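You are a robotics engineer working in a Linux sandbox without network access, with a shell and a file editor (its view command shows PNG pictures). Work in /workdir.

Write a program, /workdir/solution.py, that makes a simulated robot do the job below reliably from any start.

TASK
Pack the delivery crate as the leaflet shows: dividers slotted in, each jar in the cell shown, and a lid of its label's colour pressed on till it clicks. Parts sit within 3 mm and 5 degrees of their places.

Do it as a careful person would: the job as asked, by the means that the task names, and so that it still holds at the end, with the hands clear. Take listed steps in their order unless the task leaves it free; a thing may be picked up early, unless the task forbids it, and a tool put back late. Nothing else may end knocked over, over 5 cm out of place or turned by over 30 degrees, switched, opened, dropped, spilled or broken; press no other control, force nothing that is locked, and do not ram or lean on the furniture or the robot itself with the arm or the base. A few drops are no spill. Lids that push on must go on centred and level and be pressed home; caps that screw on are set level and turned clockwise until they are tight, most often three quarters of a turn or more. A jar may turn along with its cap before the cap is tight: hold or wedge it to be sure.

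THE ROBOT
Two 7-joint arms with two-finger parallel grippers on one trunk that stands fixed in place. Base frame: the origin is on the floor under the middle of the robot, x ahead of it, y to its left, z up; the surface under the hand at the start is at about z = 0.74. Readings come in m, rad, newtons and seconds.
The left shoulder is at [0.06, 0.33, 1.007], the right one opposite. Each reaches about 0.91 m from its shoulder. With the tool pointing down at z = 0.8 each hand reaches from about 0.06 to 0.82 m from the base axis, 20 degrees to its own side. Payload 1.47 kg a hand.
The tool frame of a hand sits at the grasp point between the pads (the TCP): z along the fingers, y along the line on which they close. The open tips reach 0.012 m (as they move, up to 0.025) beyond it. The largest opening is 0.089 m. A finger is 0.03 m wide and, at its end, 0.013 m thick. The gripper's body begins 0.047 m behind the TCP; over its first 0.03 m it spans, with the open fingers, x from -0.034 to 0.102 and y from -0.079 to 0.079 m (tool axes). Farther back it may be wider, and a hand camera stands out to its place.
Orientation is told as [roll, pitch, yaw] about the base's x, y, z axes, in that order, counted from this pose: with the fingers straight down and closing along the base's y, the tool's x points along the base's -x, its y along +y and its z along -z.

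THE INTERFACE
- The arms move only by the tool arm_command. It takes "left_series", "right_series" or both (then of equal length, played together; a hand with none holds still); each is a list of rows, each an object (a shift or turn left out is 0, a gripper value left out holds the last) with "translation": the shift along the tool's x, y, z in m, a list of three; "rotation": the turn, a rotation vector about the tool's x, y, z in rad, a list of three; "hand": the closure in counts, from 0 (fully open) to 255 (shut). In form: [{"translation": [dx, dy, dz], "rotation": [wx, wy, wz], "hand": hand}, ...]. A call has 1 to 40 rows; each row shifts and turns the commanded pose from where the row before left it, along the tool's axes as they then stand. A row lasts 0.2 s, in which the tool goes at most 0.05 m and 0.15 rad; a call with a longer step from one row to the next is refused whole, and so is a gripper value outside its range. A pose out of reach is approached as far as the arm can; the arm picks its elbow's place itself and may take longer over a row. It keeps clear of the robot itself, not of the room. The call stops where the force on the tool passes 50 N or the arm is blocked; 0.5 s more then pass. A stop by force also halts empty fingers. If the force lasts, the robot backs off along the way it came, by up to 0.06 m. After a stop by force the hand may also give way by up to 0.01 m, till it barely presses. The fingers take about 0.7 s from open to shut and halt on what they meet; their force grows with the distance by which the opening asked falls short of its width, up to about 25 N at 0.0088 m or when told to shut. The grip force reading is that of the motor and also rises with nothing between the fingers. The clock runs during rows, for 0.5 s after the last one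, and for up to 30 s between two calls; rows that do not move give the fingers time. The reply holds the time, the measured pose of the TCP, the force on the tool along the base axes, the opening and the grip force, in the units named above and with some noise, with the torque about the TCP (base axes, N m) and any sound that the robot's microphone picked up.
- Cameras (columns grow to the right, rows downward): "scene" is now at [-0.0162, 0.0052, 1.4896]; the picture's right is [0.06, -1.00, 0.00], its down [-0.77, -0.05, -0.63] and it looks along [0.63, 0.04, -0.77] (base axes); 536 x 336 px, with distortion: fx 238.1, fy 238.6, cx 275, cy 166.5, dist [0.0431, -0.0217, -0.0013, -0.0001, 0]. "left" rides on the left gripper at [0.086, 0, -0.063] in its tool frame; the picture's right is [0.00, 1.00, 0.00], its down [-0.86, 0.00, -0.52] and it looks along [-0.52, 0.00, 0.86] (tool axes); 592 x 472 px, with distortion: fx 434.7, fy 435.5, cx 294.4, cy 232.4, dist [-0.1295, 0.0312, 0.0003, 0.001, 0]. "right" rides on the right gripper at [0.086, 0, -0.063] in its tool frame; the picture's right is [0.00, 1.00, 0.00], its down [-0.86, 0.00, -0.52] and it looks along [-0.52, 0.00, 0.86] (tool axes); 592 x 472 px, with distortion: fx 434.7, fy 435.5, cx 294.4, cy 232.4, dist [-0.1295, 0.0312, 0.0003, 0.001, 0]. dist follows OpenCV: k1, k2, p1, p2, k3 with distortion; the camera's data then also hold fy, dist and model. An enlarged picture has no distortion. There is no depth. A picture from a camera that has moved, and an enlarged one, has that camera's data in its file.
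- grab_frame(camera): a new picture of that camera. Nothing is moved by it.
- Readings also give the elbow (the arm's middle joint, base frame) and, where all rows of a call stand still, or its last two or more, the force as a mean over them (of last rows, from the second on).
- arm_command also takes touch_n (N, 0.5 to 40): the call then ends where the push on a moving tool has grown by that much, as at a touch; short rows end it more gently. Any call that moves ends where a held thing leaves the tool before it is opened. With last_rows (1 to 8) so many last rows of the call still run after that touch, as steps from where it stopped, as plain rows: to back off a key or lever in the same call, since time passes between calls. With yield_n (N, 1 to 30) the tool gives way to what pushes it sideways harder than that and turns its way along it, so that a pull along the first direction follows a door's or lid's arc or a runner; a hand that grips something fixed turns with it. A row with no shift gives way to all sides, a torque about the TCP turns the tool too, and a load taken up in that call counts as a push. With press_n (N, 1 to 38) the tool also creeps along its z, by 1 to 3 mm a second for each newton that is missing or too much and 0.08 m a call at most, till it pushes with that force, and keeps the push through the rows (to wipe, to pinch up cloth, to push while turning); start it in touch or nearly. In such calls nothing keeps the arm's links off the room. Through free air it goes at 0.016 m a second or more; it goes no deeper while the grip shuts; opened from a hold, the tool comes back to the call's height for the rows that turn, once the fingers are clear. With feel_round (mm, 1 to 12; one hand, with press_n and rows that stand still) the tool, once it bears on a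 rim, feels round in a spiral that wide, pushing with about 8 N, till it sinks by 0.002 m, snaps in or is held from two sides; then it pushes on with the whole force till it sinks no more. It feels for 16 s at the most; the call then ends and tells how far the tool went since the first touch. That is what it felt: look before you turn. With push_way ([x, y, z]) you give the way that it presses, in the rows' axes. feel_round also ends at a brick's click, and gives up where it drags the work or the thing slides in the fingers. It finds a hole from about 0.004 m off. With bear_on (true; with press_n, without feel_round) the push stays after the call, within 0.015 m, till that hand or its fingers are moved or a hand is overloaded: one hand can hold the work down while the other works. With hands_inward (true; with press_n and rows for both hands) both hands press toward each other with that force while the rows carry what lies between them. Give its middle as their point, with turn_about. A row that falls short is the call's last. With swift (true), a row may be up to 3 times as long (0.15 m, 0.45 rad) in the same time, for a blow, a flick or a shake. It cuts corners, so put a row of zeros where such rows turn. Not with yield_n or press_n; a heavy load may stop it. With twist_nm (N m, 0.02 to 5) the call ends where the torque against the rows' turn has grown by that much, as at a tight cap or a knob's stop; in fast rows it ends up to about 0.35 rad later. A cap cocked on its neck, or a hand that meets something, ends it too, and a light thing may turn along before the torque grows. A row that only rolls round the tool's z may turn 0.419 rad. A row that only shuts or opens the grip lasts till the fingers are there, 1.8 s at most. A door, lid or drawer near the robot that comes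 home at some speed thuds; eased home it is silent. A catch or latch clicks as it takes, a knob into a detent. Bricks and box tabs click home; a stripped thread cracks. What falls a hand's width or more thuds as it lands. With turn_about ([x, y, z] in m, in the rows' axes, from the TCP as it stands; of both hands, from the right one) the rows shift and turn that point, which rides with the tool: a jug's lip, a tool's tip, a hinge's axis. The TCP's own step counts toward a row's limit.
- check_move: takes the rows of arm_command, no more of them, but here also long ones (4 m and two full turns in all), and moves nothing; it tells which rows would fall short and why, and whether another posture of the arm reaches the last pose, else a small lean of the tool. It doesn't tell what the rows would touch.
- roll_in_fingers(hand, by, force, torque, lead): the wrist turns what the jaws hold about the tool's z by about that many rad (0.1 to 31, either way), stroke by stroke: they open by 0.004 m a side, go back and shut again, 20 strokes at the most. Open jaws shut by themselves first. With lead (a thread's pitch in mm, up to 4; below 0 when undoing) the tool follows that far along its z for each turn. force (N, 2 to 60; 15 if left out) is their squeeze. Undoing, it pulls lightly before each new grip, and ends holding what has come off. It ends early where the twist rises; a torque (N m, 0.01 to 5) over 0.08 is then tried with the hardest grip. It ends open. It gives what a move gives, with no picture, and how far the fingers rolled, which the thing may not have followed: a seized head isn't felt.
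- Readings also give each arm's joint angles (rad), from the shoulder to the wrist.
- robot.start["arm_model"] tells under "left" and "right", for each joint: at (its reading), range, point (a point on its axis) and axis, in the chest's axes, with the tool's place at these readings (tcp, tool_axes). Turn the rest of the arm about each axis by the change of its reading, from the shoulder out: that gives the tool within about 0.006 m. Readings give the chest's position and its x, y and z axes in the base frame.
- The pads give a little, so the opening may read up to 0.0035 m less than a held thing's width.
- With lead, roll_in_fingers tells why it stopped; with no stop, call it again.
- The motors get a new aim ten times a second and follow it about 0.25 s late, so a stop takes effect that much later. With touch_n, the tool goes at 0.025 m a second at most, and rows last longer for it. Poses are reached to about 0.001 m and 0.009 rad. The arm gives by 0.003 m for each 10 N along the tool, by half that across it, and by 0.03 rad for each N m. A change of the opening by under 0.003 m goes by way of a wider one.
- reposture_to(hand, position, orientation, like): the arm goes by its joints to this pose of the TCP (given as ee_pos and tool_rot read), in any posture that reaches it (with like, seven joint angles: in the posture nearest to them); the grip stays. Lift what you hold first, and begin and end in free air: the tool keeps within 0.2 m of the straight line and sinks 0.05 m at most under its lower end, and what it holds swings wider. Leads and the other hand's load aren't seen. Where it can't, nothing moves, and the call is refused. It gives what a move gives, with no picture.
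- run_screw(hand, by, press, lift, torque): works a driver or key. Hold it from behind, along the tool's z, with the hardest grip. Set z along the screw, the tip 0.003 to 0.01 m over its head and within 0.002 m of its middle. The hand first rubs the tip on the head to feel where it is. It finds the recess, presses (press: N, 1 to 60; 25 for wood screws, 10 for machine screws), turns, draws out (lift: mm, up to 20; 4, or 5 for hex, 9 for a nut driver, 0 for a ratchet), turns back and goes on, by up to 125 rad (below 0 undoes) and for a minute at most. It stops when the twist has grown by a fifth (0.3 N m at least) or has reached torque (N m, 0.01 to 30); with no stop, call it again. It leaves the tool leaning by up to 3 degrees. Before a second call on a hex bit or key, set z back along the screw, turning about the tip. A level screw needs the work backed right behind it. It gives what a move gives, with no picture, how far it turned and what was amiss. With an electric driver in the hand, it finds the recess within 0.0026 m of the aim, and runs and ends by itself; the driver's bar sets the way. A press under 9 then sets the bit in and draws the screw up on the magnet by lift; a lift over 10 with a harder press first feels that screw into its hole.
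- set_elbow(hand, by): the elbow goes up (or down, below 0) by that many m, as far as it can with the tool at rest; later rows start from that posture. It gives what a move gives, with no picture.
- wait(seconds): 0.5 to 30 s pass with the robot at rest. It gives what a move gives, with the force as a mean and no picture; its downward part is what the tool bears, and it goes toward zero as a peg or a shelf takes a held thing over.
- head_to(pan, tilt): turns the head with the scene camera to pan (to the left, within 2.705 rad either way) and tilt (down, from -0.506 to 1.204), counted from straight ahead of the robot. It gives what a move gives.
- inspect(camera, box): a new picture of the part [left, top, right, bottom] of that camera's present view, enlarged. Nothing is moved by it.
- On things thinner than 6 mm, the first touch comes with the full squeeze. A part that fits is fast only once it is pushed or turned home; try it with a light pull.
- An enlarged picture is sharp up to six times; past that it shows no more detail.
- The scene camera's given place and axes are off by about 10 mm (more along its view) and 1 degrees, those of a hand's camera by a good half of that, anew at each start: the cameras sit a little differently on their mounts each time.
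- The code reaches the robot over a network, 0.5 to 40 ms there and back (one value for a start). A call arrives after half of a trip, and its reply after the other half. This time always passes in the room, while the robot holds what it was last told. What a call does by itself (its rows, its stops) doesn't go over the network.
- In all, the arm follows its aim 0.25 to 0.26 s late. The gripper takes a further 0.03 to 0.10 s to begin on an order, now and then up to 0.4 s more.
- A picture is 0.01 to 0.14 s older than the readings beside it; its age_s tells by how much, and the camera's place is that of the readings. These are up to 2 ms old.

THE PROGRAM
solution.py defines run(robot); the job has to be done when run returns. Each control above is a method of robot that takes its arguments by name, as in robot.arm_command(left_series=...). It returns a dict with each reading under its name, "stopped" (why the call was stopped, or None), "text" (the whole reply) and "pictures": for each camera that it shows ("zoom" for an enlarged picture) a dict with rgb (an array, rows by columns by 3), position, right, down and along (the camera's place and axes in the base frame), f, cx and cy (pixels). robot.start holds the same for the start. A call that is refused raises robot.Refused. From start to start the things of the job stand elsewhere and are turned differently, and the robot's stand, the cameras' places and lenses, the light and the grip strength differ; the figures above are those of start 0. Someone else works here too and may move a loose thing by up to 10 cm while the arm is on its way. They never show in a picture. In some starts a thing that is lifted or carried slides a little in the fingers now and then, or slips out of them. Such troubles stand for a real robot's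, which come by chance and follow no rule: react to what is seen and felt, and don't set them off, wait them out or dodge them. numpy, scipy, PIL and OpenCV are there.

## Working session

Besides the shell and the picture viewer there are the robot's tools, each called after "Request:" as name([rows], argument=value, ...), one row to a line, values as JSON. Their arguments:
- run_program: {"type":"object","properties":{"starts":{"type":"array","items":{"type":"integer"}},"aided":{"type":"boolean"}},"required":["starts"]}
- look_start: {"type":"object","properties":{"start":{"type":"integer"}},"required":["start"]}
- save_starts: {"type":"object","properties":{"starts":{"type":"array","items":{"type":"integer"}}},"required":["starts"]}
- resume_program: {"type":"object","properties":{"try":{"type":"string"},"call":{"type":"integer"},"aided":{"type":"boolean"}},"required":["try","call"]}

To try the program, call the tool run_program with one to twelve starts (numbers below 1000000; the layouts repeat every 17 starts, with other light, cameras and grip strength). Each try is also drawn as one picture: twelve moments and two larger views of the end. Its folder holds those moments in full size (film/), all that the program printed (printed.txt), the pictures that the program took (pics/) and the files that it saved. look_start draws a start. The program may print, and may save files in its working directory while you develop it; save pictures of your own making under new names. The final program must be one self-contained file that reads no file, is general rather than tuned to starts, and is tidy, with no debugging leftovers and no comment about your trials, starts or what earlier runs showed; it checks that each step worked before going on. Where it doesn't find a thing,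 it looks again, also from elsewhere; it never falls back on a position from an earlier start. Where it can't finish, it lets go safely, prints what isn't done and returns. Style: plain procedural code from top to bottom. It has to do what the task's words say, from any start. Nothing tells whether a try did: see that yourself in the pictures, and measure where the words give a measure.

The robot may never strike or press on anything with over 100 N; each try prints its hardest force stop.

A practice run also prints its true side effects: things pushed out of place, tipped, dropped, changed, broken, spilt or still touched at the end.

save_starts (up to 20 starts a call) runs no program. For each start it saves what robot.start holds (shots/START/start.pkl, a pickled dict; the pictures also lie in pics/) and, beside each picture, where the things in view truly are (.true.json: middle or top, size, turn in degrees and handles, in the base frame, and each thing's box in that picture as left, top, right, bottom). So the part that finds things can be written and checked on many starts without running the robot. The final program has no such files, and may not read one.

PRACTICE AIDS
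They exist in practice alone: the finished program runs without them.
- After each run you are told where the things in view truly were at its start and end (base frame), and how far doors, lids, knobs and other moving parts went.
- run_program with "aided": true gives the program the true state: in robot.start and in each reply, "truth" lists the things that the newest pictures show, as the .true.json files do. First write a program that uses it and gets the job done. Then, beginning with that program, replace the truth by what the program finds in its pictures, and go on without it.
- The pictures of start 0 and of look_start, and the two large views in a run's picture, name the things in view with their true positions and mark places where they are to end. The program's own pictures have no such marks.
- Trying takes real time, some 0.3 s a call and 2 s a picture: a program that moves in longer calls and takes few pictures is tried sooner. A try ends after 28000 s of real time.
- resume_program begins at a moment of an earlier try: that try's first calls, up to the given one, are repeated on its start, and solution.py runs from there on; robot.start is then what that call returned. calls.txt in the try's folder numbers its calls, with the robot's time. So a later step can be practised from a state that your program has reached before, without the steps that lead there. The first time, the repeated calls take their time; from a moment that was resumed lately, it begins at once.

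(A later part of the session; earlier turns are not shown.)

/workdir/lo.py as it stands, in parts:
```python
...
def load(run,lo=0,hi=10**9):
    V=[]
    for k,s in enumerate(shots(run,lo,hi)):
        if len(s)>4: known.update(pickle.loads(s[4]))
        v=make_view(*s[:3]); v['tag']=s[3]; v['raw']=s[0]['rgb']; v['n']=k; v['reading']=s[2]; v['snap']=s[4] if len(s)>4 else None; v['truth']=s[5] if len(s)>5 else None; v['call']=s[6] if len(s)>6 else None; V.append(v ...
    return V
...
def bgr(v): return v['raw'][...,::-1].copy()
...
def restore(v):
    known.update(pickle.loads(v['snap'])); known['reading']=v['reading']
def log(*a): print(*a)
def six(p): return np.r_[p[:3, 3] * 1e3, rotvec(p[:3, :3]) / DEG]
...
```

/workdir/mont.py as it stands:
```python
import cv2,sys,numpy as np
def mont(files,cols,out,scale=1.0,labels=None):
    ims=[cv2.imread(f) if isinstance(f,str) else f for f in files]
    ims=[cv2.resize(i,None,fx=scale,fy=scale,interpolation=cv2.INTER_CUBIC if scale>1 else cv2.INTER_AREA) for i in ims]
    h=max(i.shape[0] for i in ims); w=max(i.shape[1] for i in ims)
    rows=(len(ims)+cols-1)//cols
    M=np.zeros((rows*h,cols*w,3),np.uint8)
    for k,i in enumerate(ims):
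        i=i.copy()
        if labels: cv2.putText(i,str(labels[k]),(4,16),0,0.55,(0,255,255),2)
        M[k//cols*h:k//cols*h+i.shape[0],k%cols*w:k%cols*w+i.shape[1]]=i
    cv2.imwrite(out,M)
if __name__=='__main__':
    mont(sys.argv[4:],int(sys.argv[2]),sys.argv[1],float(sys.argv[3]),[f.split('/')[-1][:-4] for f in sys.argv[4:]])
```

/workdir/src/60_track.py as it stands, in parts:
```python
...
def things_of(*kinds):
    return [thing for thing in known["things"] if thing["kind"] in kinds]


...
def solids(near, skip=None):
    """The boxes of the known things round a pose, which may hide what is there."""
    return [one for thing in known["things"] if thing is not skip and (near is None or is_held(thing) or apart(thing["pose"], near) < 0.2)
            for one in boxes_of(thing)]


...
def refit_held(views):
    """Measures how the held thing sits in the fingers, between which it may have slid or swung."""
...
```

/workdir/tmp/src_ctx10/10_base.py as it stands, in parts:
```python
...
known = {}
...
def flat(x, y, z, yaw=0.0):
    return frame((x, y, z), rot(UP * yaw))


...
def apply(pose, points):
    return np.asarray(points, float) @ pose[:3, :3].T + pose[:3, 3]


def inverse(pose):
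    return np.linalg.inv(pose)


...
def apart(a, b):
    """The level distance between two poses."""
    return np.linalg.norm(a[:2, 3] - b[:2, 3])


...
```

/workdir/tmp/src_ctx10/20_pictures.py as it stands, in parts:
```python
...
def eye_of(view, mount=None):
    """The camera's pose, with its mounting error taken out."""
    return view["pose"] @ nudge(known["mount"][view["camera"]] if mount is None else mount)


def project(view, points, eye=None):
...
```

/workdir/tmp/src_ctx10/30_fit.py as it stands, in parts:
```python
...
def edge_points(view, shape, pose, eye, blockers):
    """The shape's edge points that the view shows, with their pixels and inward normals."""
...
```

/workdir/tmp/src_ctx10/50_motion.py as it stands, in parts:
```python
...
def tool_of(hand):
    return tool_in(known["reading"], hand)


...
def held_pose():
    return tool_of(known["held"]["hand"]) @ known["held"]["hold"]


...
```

View /workdir/tmp/a.png

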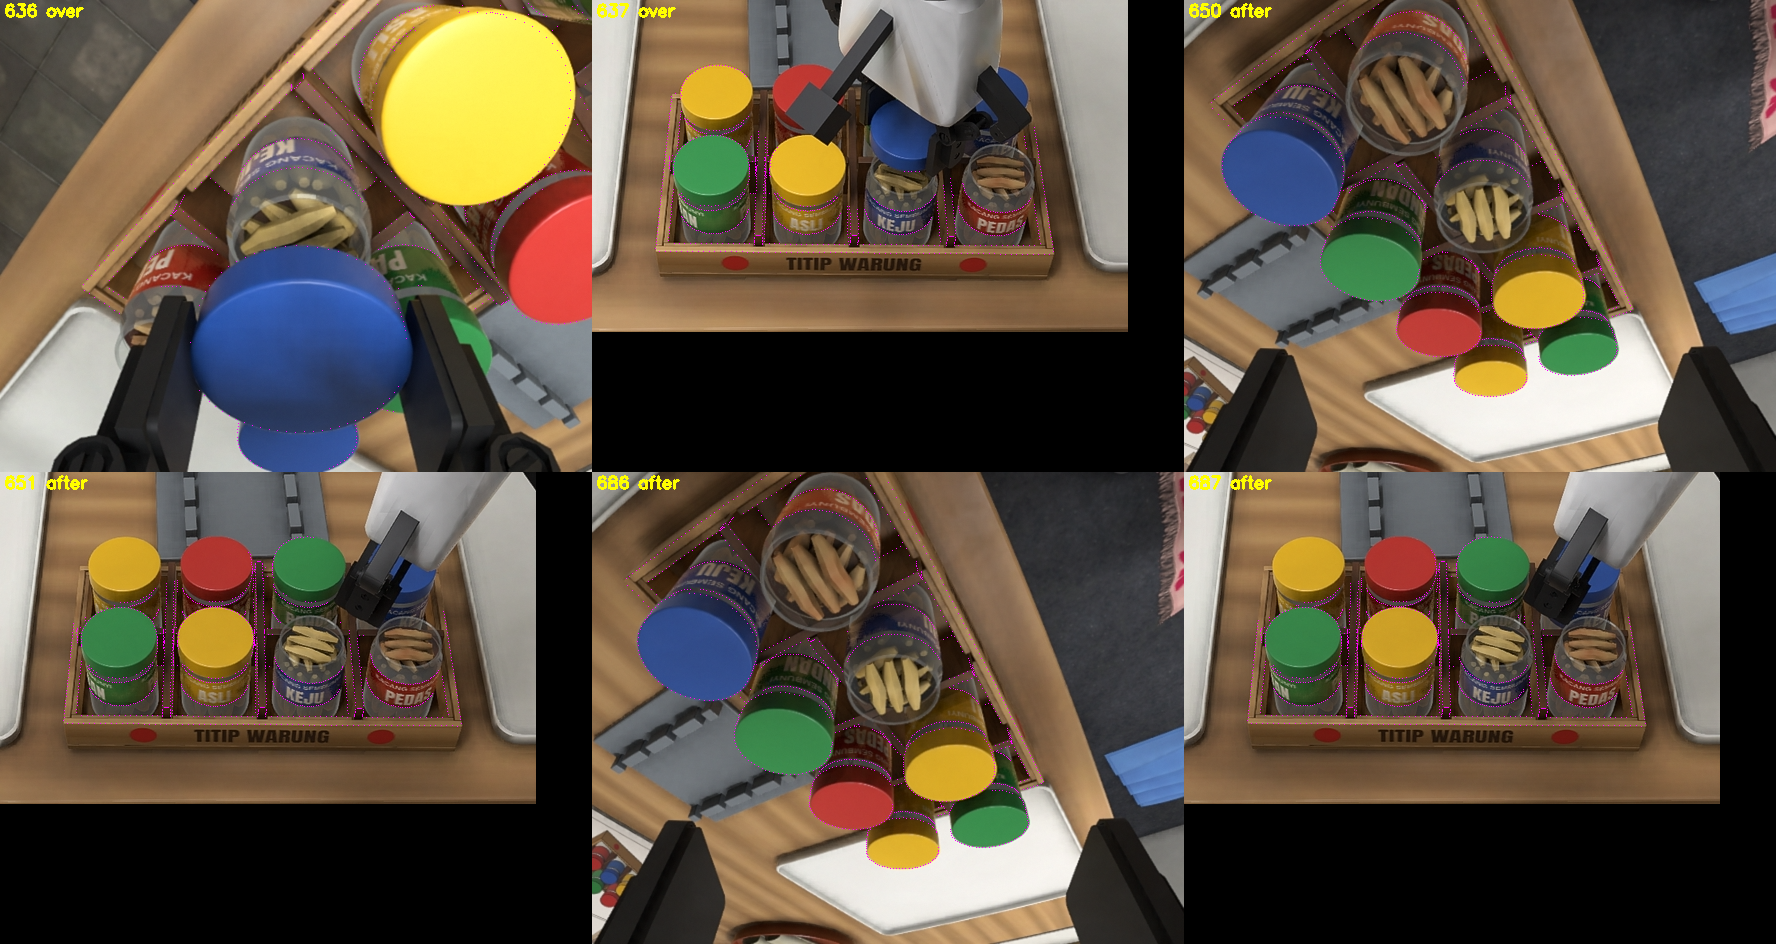

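```bash
cd /workdir && cat > t65.py <<'E'
import re,glob,numpy as np
np.set_printoptions(precision=1,suppress=True,linewidth=200)
num=lambda s:np.array([float(x) for x in re.search(r'\[([^\]]*)\]',s)[1].split()])
for r in sorted(glob.glob('runs/02[01]_*')):
    L=open(r+'/log.txt').read().split('\n'); out=[]
    for i,l in enumerate(L):
        if re.search(r'press (12|24) ',l) and 'PLACED lid' in ''.join(L[i+1:i+6]):
            t=[x for x in L[i+1:i+6] if 'thing lid' in x]
            if not t or 'press' in L[i+1]: continue
            e=num(t[0])[:2]-num(l)[:2]; out.append('(%4.1f %4.1f)'%tuple(e))
    print(r[-3:],*out, 'catches',sum('catches' in l for l in L),'presses',sum('press [' in l for l in L))
E
python3 t65.py; cat > t66.py <<'E'
exec(open("lo.py").read())
ims=[]
for c in (628,636,656,694):
    V=load('021_start352',c,c+1)
    for v in V:
        if v['camera']!='right': continue
        restore(v); im=cv2.resize(bgr(v),None,fx=3,fy=3,interpolation=cv2.INTER_CUBIC)
        if known['held']:
            refit_held([v]); p=held_pose(); print(six(known['held']['hold']))
        else:
            p=min(things_of('lid'),key=lambda t:apart(t['pose'],tool_of('right')))['pose']
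        for q in edge_points(v,lid_shape,p,eye_of(v),())[1]: cv2.circle(im,tuple(np.round(q*3+1).astype(int).tolist()),1,(255,0,255),-1)
        m=(project(v,apply(p,[(0,0,0.007)]))[0]*3).astype(int); ims.append(im[max(m[1]-350,0):m[1]+350,m[0]-400:m[0]+400])
mont(ims,2,'tmp/a.png',0.9,['']*len(ims))
E
python3 t66.py
```

```text
172 (-1.3 -0.8) (-0.4 -1.5) (-0.8 -0.7) (-0.2 -0.5) (-0.7 -2.0) (-0.5 -0.6) ( 0.2  0.2) (-1.0 -0.6) catches 0 presses 9
174 (-2.1 -1.4) (-1.6 -2.1) (-1.9 -1.7) (-1.0 -1.4) (-0.1 -1.0) (-1.4 -1.6) (-0.9  0.1) (-1.5 -2.3) catches 0 presses 9
175 catches 0 presses 0
176 (-0.9 -3.0) (-0.7 -2.8) (-1.2 -1.0) (-1.2 -1.4) (-0.5 -0.7) (-0.1 -1.4) (-1.4 -2.2) (-0.1 -0.7) catches 0 presses 8
178 (-0.9 -0.9) (-1.2 -1.7) ( 0.4 -0.5) (-0.6 -0.9) (-1.1 -1.7) (-1.7 -0.9) (-0.9  0.2) (-0.3  0.0) catches 0 presses 8
179 ( 0.1 -1.8) (-1.6 -1.5) (-0.8 -1.4) (-0.5  0.9) (-0.2 -0.4) (-1.4 -1.5) (-1.1 -1.1) (-1.1  0.6) catches 0 presses 10
180 (-1.5 -1.4) ( 0.1 -1.1) (-0.4 -1.1) ( 0.5 -0.9) (-0.5 -0.1) (-0.9 -0.7) (-1.0 -0.8) (-0.2  0.0) catches 0 presses 9
181 (-1.0 -0.3) (-0.2 -0.8) (-0.7 -2.8) (-1.4  0.7) (-0.3 -1.4) (-1.6 -1.6) (-0.2  0.3) ( 0.2 -0.9) catches 0 presses 8
182 (-2.4 -1.8) (-0.4 -1.6) (-1.5 -1.6) (-0.9 -0.8) (-0.2  0.7) (-1.0 -0.7) (-0.2 -0.7) (-0.4  0.2) catches 0 presses 8
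184 (-1.4 -1.4) (-2.3  1.5) (-1.0 -1.1) (-0.9  0.1) (-2.5 -0.6) (-0.8 -0.9) (-0.8 -0.8) ( 0.2 -0.2) catches 0 presses 8
186 (-1.8 -2.1) (-2.0 -1.6) (-0.8 -1.3) (-0.6  0.0) (-1.3 -2.2) (-1.3 -1.5) (-1.1 -2.1) (-1.2 -0.7) catches 0 presses 8
201 (-0.4 -1.0) (-0.8  0.9) (-1.0 -0.8) (-0.7 -0.3) (-0.5 -0.6) (-0.5  0.9) (-0.9 -1.1) (-1.5 -6.0) catches 0 presses 8
340 catches 0 presses 0
341 (-0.2 -0.4) (-1.1 -1.4) ( 0.0  0.4) (-0.3 -1.1) (-0.4 -0.4) (-0.3 -1.4) (-0.8 -1.1) (-0.1 -1.2) catches 0 presses 9
342 (-1.3 -0.2) (-1.4 -1.0) (-1.5 -0.6) ( 0.1 -0.9) (-1.2 -1.0) (-0.8 -1.4) (-1.2 -1.2) (-1.2 -1.1) catches 0 presses 8
343 (-1.8 -1.0) (-1.7 -2.1) (-1.3  0.1) (-0.3  0.8) (-1.1 -1.5) (-1.7 -2.4) (-1.1 -1.9) (-1.6 -1.2) catches 0 presses 8
345 (-1.8 -0.5) ( 0.3  0.2) (-1.4 -1.6) ( 0.1 -0.8) (-0.2 -1.7) ( 0.2 -0.4) (-1.9 -0.8) (-0.6 -0.2) catches 1 presses 11
347 (-1.9 -2.3) (-0.3 -1.7) (-1.4 -2.3) (-0.8 -0.9) (-1.4 -0.3) (-1.7 -0.7) (-1.9  0.9) (-1.0 -1.1) catches 0 presses 9
349 (-0.5 -2.2) (-1.3 -1.5) (-1.1 -0.9) (-0.5  0.9) (-0.7 -1.2) (-0.5 -0.8) (-1.6 -1.7) (-0.7  0.2) catches 0 presses 10
351 (-0.4 -0.8) (-1.1 -1.5) (-0.9 -1.0) (-0.9  0.4) (-1.7 -2.0) (-2.6 -2.4) (-2.4  0.2) (-0.9 -1.0) catches 0 presses 8
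352 (-2.5 -2.1) (-0.3 -2.9) (-0.4 -1.4) (-0.7 -1.4) (-0.6 -1.3) (-0.9 -1.4) ( 1.7 -2.2) (-0.4 -0.2) catches 2 presses 20
353 (-1.0 -0.8) (-1.9 -1.4) (-0.8 -1.2) (-0.6 -0.8) (-2.6 -2.7) (-1.1 -0.1) (-1.2 -1.9) (-1.5 -0.6) catches 0 presses 9
354 (-0.7 -2.6) ( 0.4 -1.5) (-1.3 -3.0) ( 1.1 -0.4) (-3.1 -2.2) ( 0.1 -1.4) (-1.9 -1.2) (-1.8 -1.6) catches 0 presses 9
355 catches 0 presses 0
  held [ 0.1   0.78  0.5  -0.01 -0.04 -0.01] [0.54]
[   2.09    0.62   22.95  -68.84 -166.22    0.09]
  held [-0.    0.1  -0.07 -0.04 -0.06 -0.  ] [0.67]
[   2.16    0.69   23.02  -68.87 -166.28    0.06]
  held [ 0.07 -0.21  0.15 -0.06 -0.07  0.  ] [0.6]
[  1.96   0.6   22.87  68.85 166.24  -0.02]
```

View /workdir/tmp/a.png

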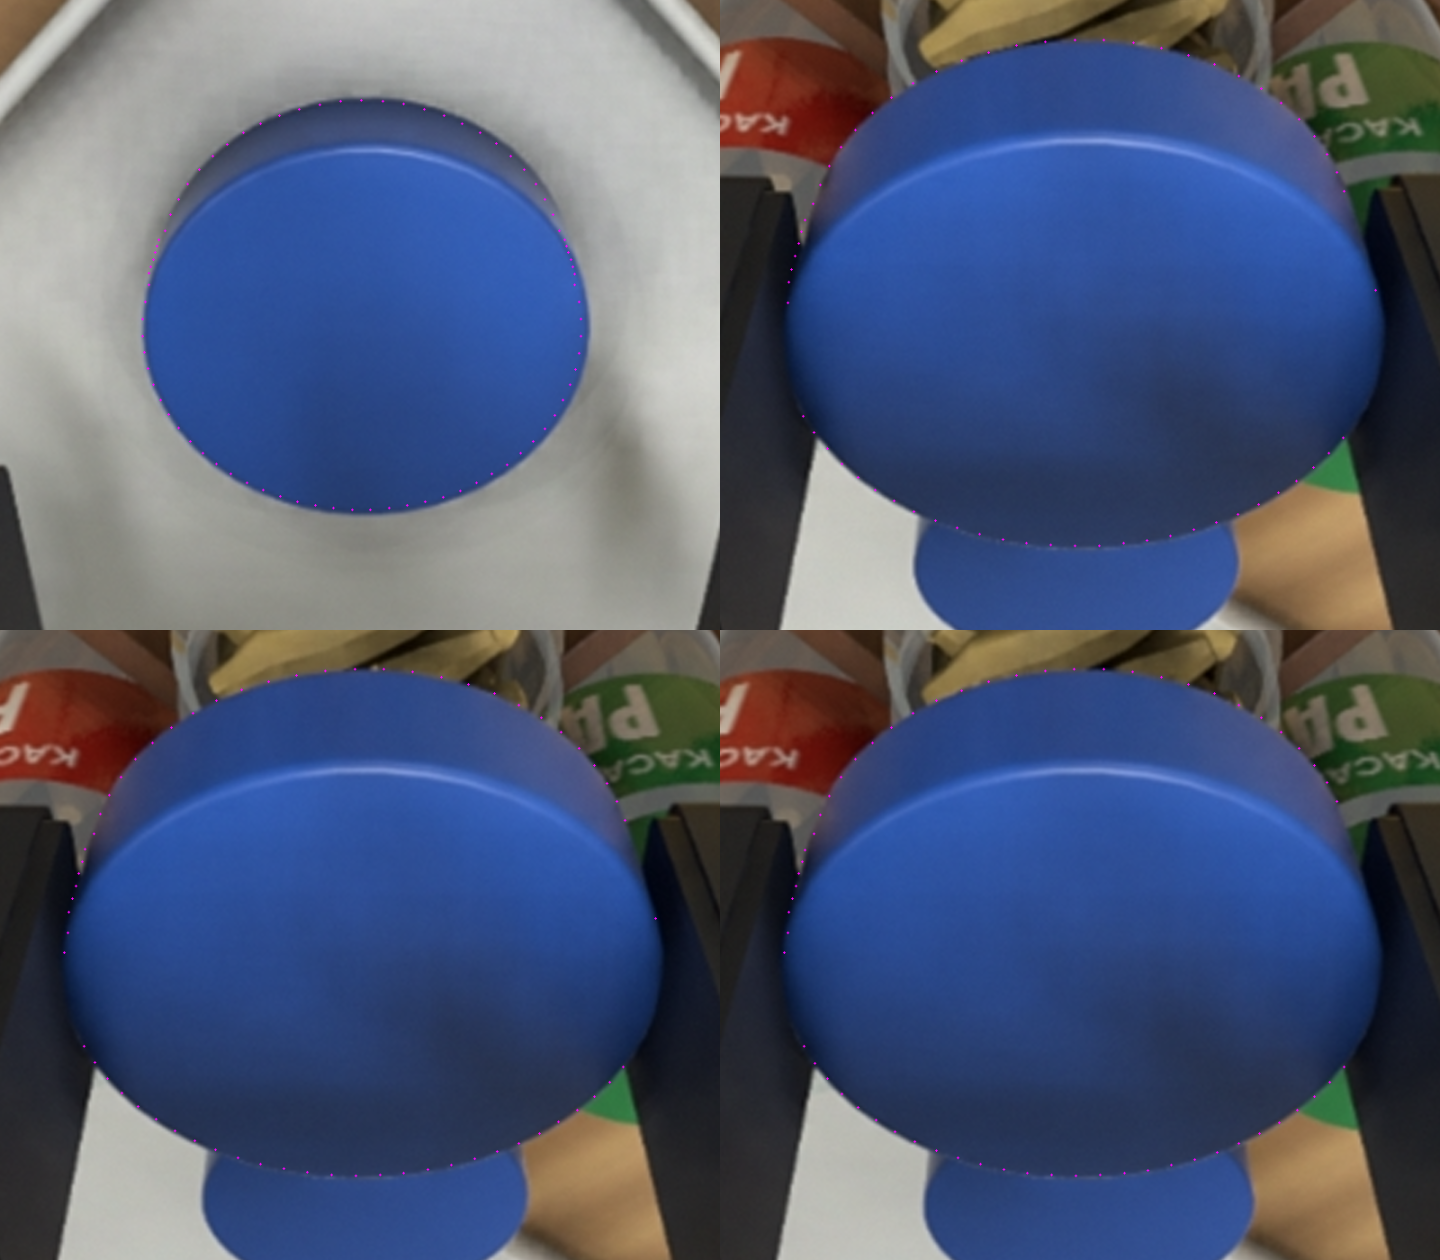

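```bash
cd /workdir && cat src/30_fit.py | sed -n 1,146p; grep -n -A14 -E "def jar_shape|def band_shape" src/35_shapes.py; cat > t66.py <<'E'
exec(open("lo.py").read())
ims=[]
for c in (495,636,650,686):
    V=load('021_start352',c,c+2)
    for v in V[:2]:
        restore(v); k=4; im=cv2.resize(bgr(v),None,fx=k,fy=k,interpolation=cv2.INTER_CUBIC)
        j=min(things_of('jar'),key=lambda t:apart(t['pose'],flat(0.479,-0.09,0))); p=j['pose']; print(v['call'],v['camera'],six(p)[:3],six(inverse(known['crate']['pose']@j['place'])@p)[:2])
        for q in edge_points(v,jar_shape,p,eye_of(v),solids(p,j))[1]: cv2.circle(im,tuple(np.round(q*k+1.5).astype(int).tolist()),1,(255,0,255),-1)
        m=(project(v,apply(p,[(0,0,0.06)]))[0]*k).astype(int); h=230 if v['camera']=='scene' else 330
        ims.append(cv2.resize(im[max(m[1]-h,0):m[1]+h,m[0]-h:m[0]+h],(480,480),interpolation=cv2.INTER_AREA))
mont(ims,4,'tmp/a.png',1,['']*len(ims))
E
python3 t66.py
```

```text
# ---------------------------------------------------------------- fitting shapes to the edges in pictures
# A shape gives, for an eye's place in its own axes, the edge points that it shows, their
# tangents and the way into the face that they bound.

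def line(a, b, inward, step=0.004, trim=0.001):
    a, b = np.array(a, float), np.array(b, float)
    length = np.linalg.norm(b - a)
    count = max(1, int(length / step))
    along = trim + (np.arange(count) + 0.5) / count * (length - 2 * trim)
    return np.c_[a + np.outer(along, unit(b - a)), np.tile(unit(b - a), (count, 1)), np.tile(inward, (count, 1))]


def edge_points(view, shape, pose, eye, blockers):
    """The shape's edge points that the view shows, with their pixels and inward normals."""
    edges = shape(apply(inverse(pose), eye[:3, 3]))
    points = apply(pose, edges[:, :3])
    pixels = project(view, points, eye)
    keep = in_picture(view, pixels)
    keep[keep] = ~hidden(points[keep], eye[:3, 3], hands_in(view) + list(blockers))
    edges, pixels = edges[keep], pixels[keep]
    along = project(view, apply(pose, edges[:, :3] + 1e-4 * edges[:, 3:6]), eye) - pixels
    inward = project(view, apply(pose, edges[:, :3] + 1e-4 * edges[:, 6:9]), eye) - pixels
    normals = unit(along)[:, ::-1] * [1, -1]
    normals *= np.where((normals * inward).sum(1) < 0, -1, 1)[:, None]
    return edges[:, :3], pixels, normals


def rise(image, pixels, normals, gap):
    """How much the image rises along the normals; of an image with several layers, how much it changes."""
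    change = sample(image, pixels + gap * normals) - sample(image, pixels - gap * normals)
    return change if image.ndim == 2 else np.linalg.norm(change, axis=-1)


def full_rise(view, name, pixels):
    """The rise that makes a clear edge at these pixels."""
    return 0.15 * sample(channel(view, "light"), pixels) if name in ("wood", "any") else np.full(pixels.shape[:-1], 0.05)


def nearest_edges(view, name, pixels, normals, reach):
    """For each point, the offset along its normal to the best edge within reach, and how clear that edge is."""
    offsets = np.arange(-reach - 1, reach + 1.01, 0.5)
    spots = pixels[:, None] + offsets[:, None] * normals[:, None]
    across = normals[:, None, ::-1] * [1, -1]
    profile = sum(rise(channel(view, name), spots + k * across, normals[:, None], 0.7) for k in (-1, 0, 1)) / 3
    peak = (profile[:, 1:-1] >= profile[:, :-2]) & (profile[:, 1:-1] > profile[:, 2:])
    merit = np.where(peak, profile[:, 1:-1], 0) * np.exp(-0.5 * (offsets[1:-1] / (0.7 * reach)) ** 2)
    best, rows = merit.argmax(1) + 1, np.arange(len(pixels))
    a, b, c = profile[rows, best - 1], profile[rows, best], profile[rows, best + 1]
    fine = np.clip(0.5 * (a - c) / np.minimum(a - 2 * b + c, -1e-9), -0.5, 0.5)
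    clear = np.clip(3 * b / full_rise(view, name, pixels) - 0.2, 0, 1)
    return offsets[best] + 0.5 * fine, np.where(merit.max(1) > 0, clear, 0)


def fit(sights, spread, reaches=(4, 2, 1.5), start=None):
    """Finds the numbers that lay shapes on the pictures' edges.

    A sight is (view, channel name, shape, place, blockers); place(numbers) gives the shape's and
    the camera's pose. spread tells how far from zero each number may be expected. Returns the
    numbers and, for each sight, the share of its points that lie on an edge.
    """
    spread = np.array(spread, float)
    x = np.zeros(len(spread)) if start is None else np.array(start, float)
    for reach in reaches:
        found = []
        for view, name, shape, place, blockers in sights:
            points, pixels, normals = edge_points(view, shape, *place(x), blockers)
            offsets, clear = nearest_edges(view, name, pixels, normals, reach)
            found.append((points, pixels + offsets[:, None] * normals, normals, clear))

        def misses(numbers):
            parts = []
            for (view, _, _, place, _), (points, goals, normals, _) in zip(sights, found):
                pose, eye = place(numbers)
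                parts.append(((project(view, apply(pose, points), eye) - goals) * normals).sum(1))
            return np.concatenate(parts)

        strength = np.concatenate([entry[3] for entry in found])
        miss = misses(x)
        change = np.array([(misses(x + step) - miss) / 1e-3 for step in np.diag(spread * 1e-3)]).T
        move = np.zeros(len(x))
        for scale in np.geomspace(reach, max(0.4, reach / 4), 6):
            weight = strength / (1 + ((miss + change @ move) / scale) ** 2) / 2
            move = np.linalg.solve(change.T @ (change * weight[:, None]) + np.eye(len(x)),
                                   -change.T @ (weight * miss) - x / spread)
        x = x + move * spread
    good = (np.abs(misses(x)) < 1.0) & (strength > 0.1)
    ends = np.cumsum([len(entry[0]) for entry in found])[:-1]
    return x, [part.sum() / max(len(part), 12) for part in np.split(good, ends)]


def match_scores(views, name, shape, pose, candidates, blockers=(), gap=1.5):
    """For poses near a given one, how much the shape's edges stand out in the views, from 0 to 1."""
    candidates, total, count = np.array(candidates), 0, 0
    for view in views:
        eye = eye_of(view)
        points, _, normals = edge_points(view, shape, pose, eye, blockers)
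        every = len(points) // 120 + 1
        points, normals = points[::every], normals[::every]
        pixels = project(view, np.einsum("kij,nj->kni", candidates[:, :3, :3], points) + candidates[:, None, :3, 3], eye)
        clear = np.tanh(rise(channel(view, name), pixels, normals, gap) / full_rise(view, name, pixels) / 1.5)
        total, count = total + (clear * in_picture(view, pixels)).sum(1), count + len(points)
    return total / max(count, 12)


def best_match(views, name, shape, pose, candidates, blockers=(), gap=1.5):
    """Of a pose and others near it, the one whose edges stand out most in the views."""
    candidates = [pose] + list(candidates)
    return candidates[match_scores(views, name, shape, pose, candidates, blockers, gap).argmax()]


def around(pose, far, step, turns=(0,)):
    """Poses on a level grid around a pose."""
    grid = np.arange(-far, far + step / 2, step)
    turned = [pose @ flat(0, 0, 0, turn) for turn in turns]
    return [shifted(one, (x, y, 0)) for one in turned for x in grid for y in grid]


def refit(views, name, shape, pose, spread, blockers=(), reaches=(4, 2, 1.5), about=None):
    """A thing's pose fitted to the views, and each view's share of edge points.

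    The spread is meant in the thing's own axes, or in those of the pose given as about.
    """
    about = pose if about is None else about
    eyes, within = [eye_of(view) for view in views], inverse(about) @ pose
    x, shares = fit([(view, name, shape, lambda x, eye=eye: (about @ nudge(x) @ within, eye), blockers)
                     for view, eye in zip(views, eyes)], spread, reaches)
    return about @ nudge(x) @ within, shares


def follow(views, name, shape, pose, spread, blockers, candidates, gap, about=None, starts=1, bonus=lambda pose: 0):
    """Fits a thing where it was, or from the best few candidate poses if its share of edges and its bonus are greater there."""
    best = refit(views, name, shape, pose, spread, blockers, (3, 2, 1.5), about)
    bar, candidates = np.mean(best[1]) + bonus(best[0]) + 0.04, np.array(candidates)
    log('   stay', np.array(best[1]), '%.2f' % bonus(best[0])) if starts > 1 else None  #dev
    scores = match_scores(views, name, shape, pose, candidates, blockers, gap)
    for _ in range(starts):
        start = candidates[scores.argmax()]
        scores[(np.abs(candidates - start)[:, :3] < (0.06, 0.06, 0.06, 0.004)).all((1, 2))] = -1
        moved = refit(views, name, shape, start, spread, blockers, (2.5 * gap, 1.5 * gap, 2, 1.5), about)
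        log('      cand', diff(moved[0], pose), np.array(moved[1]), '%.2f' % bonus(moved[0])) if starts > 1 and known.get('verbose') else None  #dev
        if np.mean(moved[1]) + bonus(moved[0]) > bar:
            log('   moved', diff(moved[0], best[0]), np.array(moved[1]), np.array(best[1]), '%.2f' % bonus(moved[0]))  #dev
            best, bar = moved, np.mean(moved[1]) + bonus(moved[0])
    return best


102:def band_shape(eye):
103-    """The upper and lower edge of a jar's label."""
104-    facing, half = np.arctan2(eye[1], eye[0]), np.arccos(min(0.9, JAR_R / max(np.hypot(eye[0], eye[1]), 1e-6)))
105-    return np.vstack([arc(JAR_R, z, facing - 0.85 * half, facing + 0.85 * half, 0, way, 40) for z, way in ((BAND_LOW, 1), (BAND_HIGH, -1))])
106-
107-
108:def jar_shape(eye):
109-    """The edges of a jar's pale glass: at its label and on both sides of its rim."""
110-    label = band_shape(eye) * [1, 1, 1, 1, 1, 1, -1, -1, -1]
111-    return np.vstack([label] + [arc(RIM_R + s * 0.0011, RIM_Z, 0, 2 * np.pi, -s, 0, 48) for s in (-1, 1)])
112-
113-
114-def foot_shape(eye):
115-    """The outline of a jar's foot, which is wider than its neck."""
116-    facing, half = np.arctan2(eye[1], eye[0]), np.arccos(min(1, JAR_R / max(np.hypot(eye[0], eye[1]), 1e-6)))
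117-    middle = facing if eye[2] > 0 else facing + np.pi
118-    return np.vstack(flanks(JAR_R, 0.002, 0.016, facing, half) + [arc(JAR_R, 0.0005, middle - 1.2, middle + 1.2, -1, 1, 30)])
119-
120-
121-def hollow_shape(_):
122-    """The inner edge of a lid's skirt, which shows when the lid lies upside down."""
495 left [478.02 -88.78 748.  ] [0.18 0.68]
496 scene [478.02 -88.78 748.  ] [0.18 0.68]
636 right [478.36 -87.77 748.04] [-0.79  0.89]
637 scene [478.36 -87.77 748.04] [-0.79  0.89]
650 left [478.51 -87.7  748.04] [-0.79  0.89]
651 scene [478.51 -87.7  748.04] [-0.79  0.89]
686 left [478.6  -88.17 748.07] [-0.32  0.99]
687 scene [478.6  -88.17 748.07] [-0.32  0.99]
```

View /workdir/tmp/a.png

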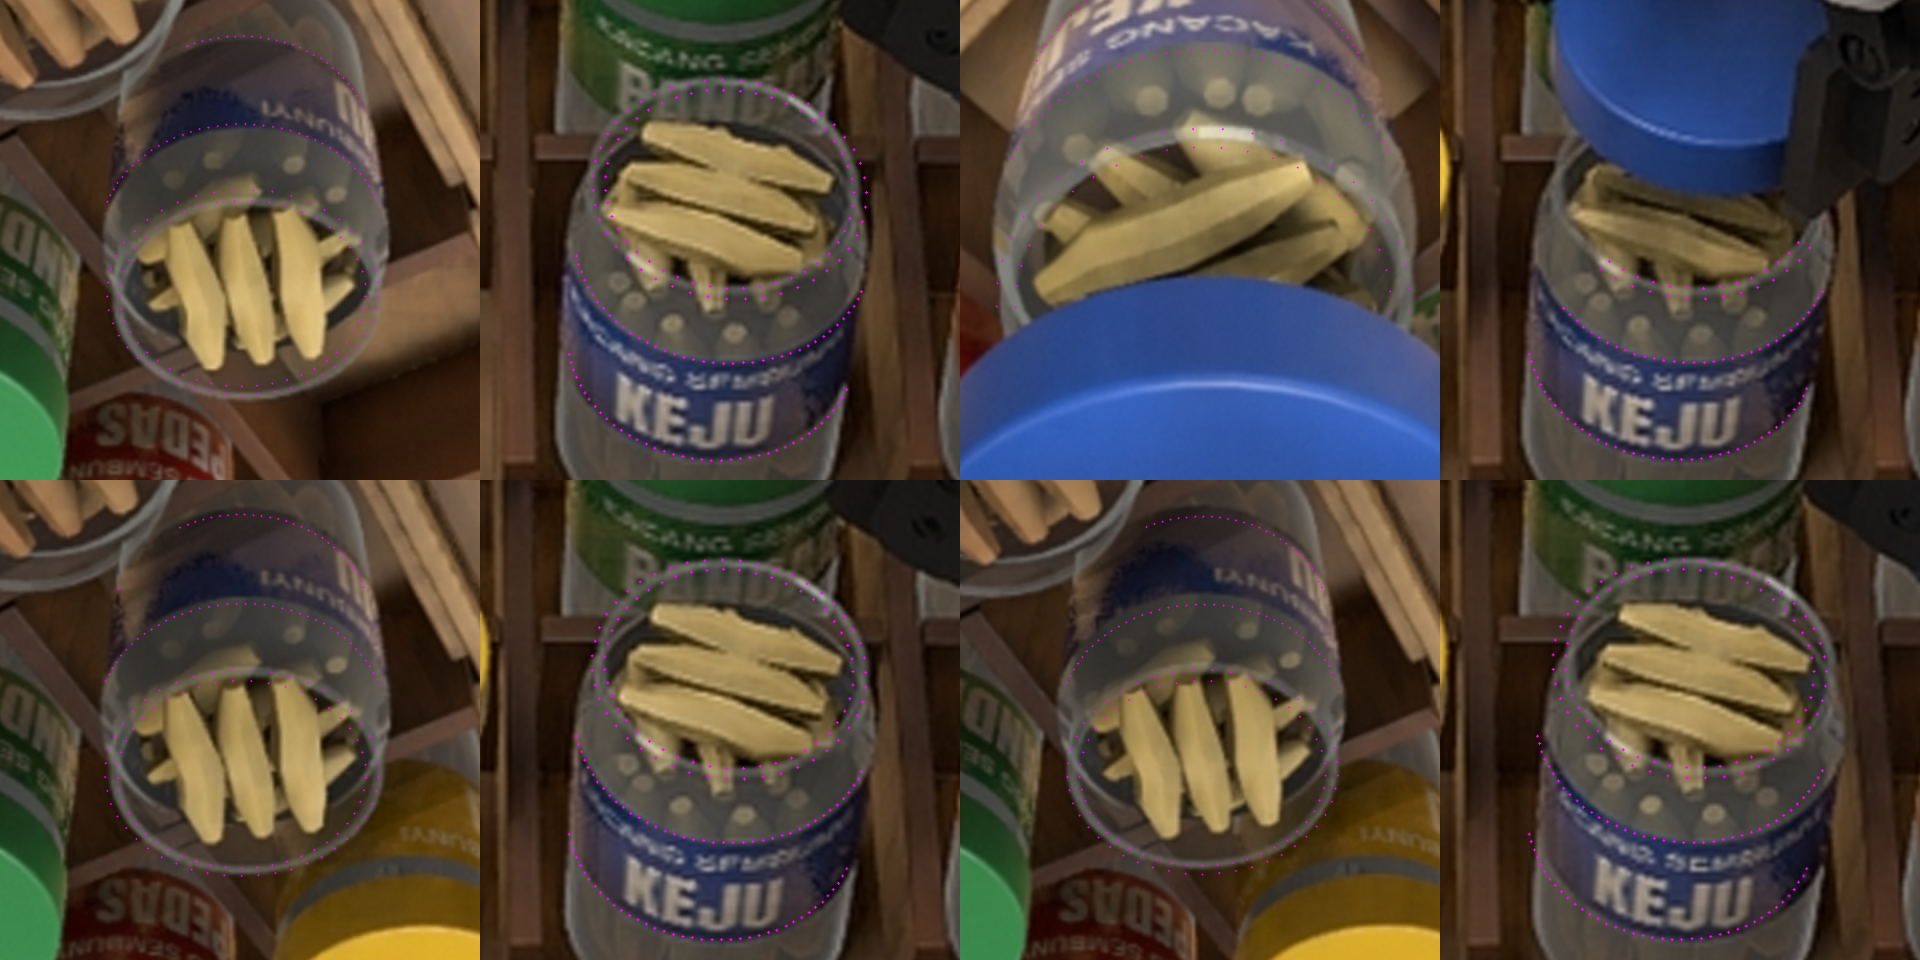

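```bash
cd /workdir && cat tx.sh; ./tx.sh 021_start352 637 645 right 330;  ./tx.sh 021_start352 696 710 right 330; sed -i 's/e=num(t\[0\])\[:2\]-num(l)\[:2\]/e=num(t[0])[:2]/' t65.py; python3 t65.py | tail -12
```

```text
#!/bin/sh
# ./tx.sh RUN from to hand
sed -n "/^#$2 /,/^#$3 /p" runs/$1/text.txt | grep -E "^#|^ ?stopped|$4_(ee_pos|contact_force|torque|width)|heard|^ ?[a-z]+ (hand|arm)" | tr '\n' ' ' | sed -E "s/#/\n#/g; s/$4_//g; s/contact_force/F/g" | cut -c1-${5:-260}; echo

#637 inspect {'camera': 'scene', 'box': [229, 141, 346, 218]}  
#638 reposture_to {'hand': 'right', 'position': [0.4794912898561528, -0.09008244452974397, 0.8678532763736868], 'orientation': [-0.0004950960383064418, 0.00030768502701716827, -0.805959214047139], 'like': [-0.124, 0.19, 0.667, 2.119, -0.152, 0.88, -1.707]}  ee_pos: [0.4799, -0.0898, 0.8672] F: [0.1, 0.2, 0.0] torque: [0.01, 0.02
#639 arm_command {'series': 6, 'touch_n': 2}  ee_pos: [0.4795, -0.09, 0.8554] F: [-0.3, 0.5, -0.1] torque: [-0.03, -0.02, -0.03] width: 0.0549 
#640 reposture_to {'hand': 'right', 'position': [0.4794912898561528, -0.09008244452974397, 0.8538532763736868], 'orientation': [-0.0004950960383064418, 0.00030768502701716827, -0.805959214047139], 'like': [-0.11, 0.239, 0.649, 2.143, -0.197, 0.817, -1.674]}  ee_pos: [0.4796, -0.0901, 0.8542] F: [0.7, -0.6, 0.8] torque: [-0.02, -
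#641 arm_command {'series': 30, 'touch_n': 2}  ee_pos: [0.4788, -0.09, 0.8487] F: [-1.3, 0.7, -0.4] torque: [0.01, 0.0, -0.03] width: 0.0549 stopped in row 8 (right hand): the force on the tool changed by as much as was asked; the commanded pose now lies on the row's line, as far along as the tool got 
#642 arm_command {'series': 3}  ee_pos: [0.4791, -0.09, 0.8541] F: [0.4, 0.4, -0.5] torque: [0.04, -0.03, 0.01] width: 0.0549 
#643 reposture_to {'hand': 'right', 'position': [0.4794912898561528, -0.09008244452974397, 0.8538532763736868], 'orientation': [-0.0004950960383064418, 0.00030768502701716827, -0.805959214047139], 'like': [-0.108, 0.241, 0.649, 2.147, -0.199, 0.813, -1.672]}  ee_pos: [0.4799, -0.0903, 0.8539] F: [0.3, 0.4, -0.3] torque: [-0.05, 
#644 arm_command {'series': 30, 'touch_n': 2}  ee_pos: [0.4801, -0.09, 0.8492] F: [-0.6, 0.3, -0.2] torque: [0.0, 0.02, -0.01] width: 0.0549 stopped in row 7 (right hand): the force on the tool changed by as much as was asked; the commanded pose now lies on the row's line, as far along as the tool got 
#645 arm_command {'series': 3}  


#696 reposture_to {'hand': 'right', 'position': [0.4795966339685142, -0.09238956434392044, 0.8677727289945557], 'orientation': [-0.001075627671576429, 0.0030272212594821823, -0.8062697096336008], 'like': [-0.138, 0.19, 0.675, 2.129, -0.155, 0.871, -1.709]}  ee_pos: [0.4796, -0.0923, 0.8682] F: [0.4, -0.4, 0.9] torque: [0.02, 0.0
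#697 arm_command {'series': 6, 'touch_n': 2}  ee_pos: [0.4799, -0.0927, 0.8538] F: [0.3, 0.7, -0.3] torque: [-0.02, 0.0, 0.01] width: 0.0549 
#698 reposture_to {'hand': 'right', 'position': [0.4795966339685142, -0.09238956434392044, 0.8537727289945557], 'orientation': [-0.001075627671576429, 0.0030272212594821823, -0.8062697096336008], 'like': [-0.124, 0.241, 0.658, 2.149, -0.201, 0.812, -1.677]}  ee_pos: [0.4798, -0.0927, 0.8537] F: [0.0, 0.0, 0.0] torque: [0.03, -0.
#699 arm_command {'series': 29, 'touch_n': 2}  ee_pos: [0.4797, -0.0921, 0.8487] F: [0.3, -1.1, 0.3] torque: [0.01, 0.04, -0.01] width: 0.0549 stopped in row 7 (right hand): the force on the tool changed by as much as was asked; the commanded pose now lies on the row's line, as far along as the tool got 
#700 arm_command {'series': 3}  ee_pos: [0.4799, -0.092, 0.854] F: [1.0, -0.4, -1.1] torque: [-0.02, 0.01, -0.01] width: 0.0549 
#701 reposture_to {'hand': 'right', 'position': [0.4795966339685142, -0.09238956434392044, 0.8537727289945557], 'orientation': [-0.001075627671576429, 0.0030272212594821823, -0.8062697096336008], 'like': [-0.12, 0.241, 0.658, 2.147, -0.202, 0.813, -1.676]}  ee_pos: [0.4797, -0.0921, 0.8538] F: [-0.2, 0.0, 0.5] torque: [0.03, 0.0
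#702 arm_command {'series': 30, 'touch_n': 2}  ee_pos: [0.4799, -0.0921, 0.8479] F: [-0.2, 0.7, 0.1] torque: [0.0, 0.01, -0.03] width: 0.0549 stopped in row 9 (right hand): the force on the tool changed by as much as was asked; the commanded pose now lies on the row's line, as far along as the tool got 
#703 arm_command {'series': 3}  ee_pos: [0.4796, -0.0922, 0.8531] F: [0.2, -0.1, -0.4] torque: [0.01, 0.02, 0.02] width: 0.0549 
#704 reposture_to {'hand': 'right', 'position': [0.4805966339685142, -0.09238956434392044, 0.8537727289945557], 'orientation': [-0.001075627671576429, 0.0030272212594821823, -0.8062697096336008], 'like': [-0.12, 0.243, 0.656, 2.149, -0.204, 0.81, -1.674]}  ee_pos: [0.481, -0.0925, 0.854] F: [0.0, -0.1, -0.5] torque: [0.03, 0.0, 
#705 arm_command {'series': 30, 'touch_n': 2}  ee_pos: [0.4805, -0.0924, 0.8485] F: [-0.7, -0.1, 0.2] torque: [0.03, 0.01, 0.0] width: 0.0549 stopped in row 7 (right hand): the force on the tool changed by as much as was asked; the commanded pose now lies on the row's line, as far along as the tool got 
#706 arm_command {'series': 3}  ee_pos: [0.4804, -0.0924, 0.854] F: [0.3, 0.3, -0.3] torque: [0.02, 0.02, 0.03] width: 0.0549 
#707 reposture_to {'hand': 'right', 'position': [0.4785966339685142, -0.09238956434392044, 0.8537727289945557], 'orientation': [-0.001075627671576429, 0.0030272212594821823, -0.8062697096336008], 'like': [-0.12, 0.243, 0.656, 2.147, -0.202, 0.813, -1.676]}  ee_pos: [0.4784, -0.0925, 0.8538] F: [-0.5, 0.1, 0.1] torque: [-0.01, -0
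#708 arm_command {'series': 30, 'touch_n': 2}  ee_pos: [0.4788, -0.0926, 0.8391] F: [-0.2, -1.0, -1.7] torque: [0.02, 0.03, -0.01] width: 0.0549 heard: snap stopped in row 18 (right hand): the force on the tool changed by as much as was asked; the commanded pose now lies on the row's line, as far along as the tool got 
#709 arm_command {'series': 15, 'touch_n': 4}  ee_pos: [0.4791, -0.0923, 0.8389] F: [-0.6, -0.6, 0.8] torque: [0.0, 0.03, -0.01] width: 0.0549 stopped in row 4 (right hand): the force on the tool changed by as much as was asked; the commanded pose now lies on the row's line, as far along as the tool got 
#710 arm_command {'series': 3}  

340 catches 0 presses 0
341 (-0.2 -0.1) (-0.6 -0.9) ( 0.3  0.5) ( 0.2 -0.3) ( 0.0  0.1) (-0.1 -0.6) (-0.0 -0.5) ( 0.1 -0.2) catches 0 presses 9
342 (-0.9 -0.0) (-0.5 -0.8) (-0.8 -0.5) ( 0.1 -0.3) (-0.8 -0.6) (-0.8 -0.8) (-0.4 -0.4) (-0.5 -0.2) catches 0 presses 8
343 (-0.8 -0.4) (-0.8 -1.0) (-0.4  0.1) ( 0.0  0.3) (-0.7 -0.9) (-0.8 -1.5) (-0.8 -1.5) (-1.3 -0.9) catches 0 presses 8
345 (-0.9 -0.1) ( 0.3  0.1) ( 0.1 -0.2) ( 0.9  0.1) (-0.3 -1.2) (-0.1 -0.1) (-1.1 -0.8) (-0.7 -0.5) catches 1 presses 11
347 (-1.2 -1.6) (-0.0 -1.0) (-0.8 -1.6) (-0.1 -0.5) (-1.0 -0.1) (-0.9 -0.1) (-0.9  0.4) (-0.3 -0.3) catches 0 presses 9
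349 (-0.4 -1.3) (-0.7 -1.0) (-0.7 -1.0) (-0.4  0.8) (-0.8 -0.7) ( 0.1 -0.7) (-0.6 -1.0) (-0.7  0.5) catches 0 presses 10
351 (-0.2 -0.5) (-0.4 -0.7) (-0.3 -0.5) (-0.7  0.6) (-1.1 -0.7) (-1.4 -1.5) (-1.3  0.2) (-0.1 -0.5) catches 0 presses 8
352 (-1.4 -1.6) (-0.1 -2.2) ( 0.0 -1.2) (-0.6 -0.7) (-0.2 -0.9) (-0.2 -1.0) ( 1.2 -2.1) (-0.4  0.1) catches 2 presses 20
353 (-0.6 -0.2) (-0.7 -0.5) (-0.3 -1.1) ( 0.0 -0.1) (-2.1 -1.8) (-0.5  0.5) (-0.8 -1.3) (-0.8 -0.0) catches 0 presses 9
354 (-0.1 -1.3) ( 0.4 -1.2) (-0.5 -1.6) ( 0.9 -0.2) (-0.8 -1.1) ( 0.9 -0.9) (-0.1 -0.8) (-0.3 -1.1) catches 0 presses 9
355 catches 0 presses 0
```

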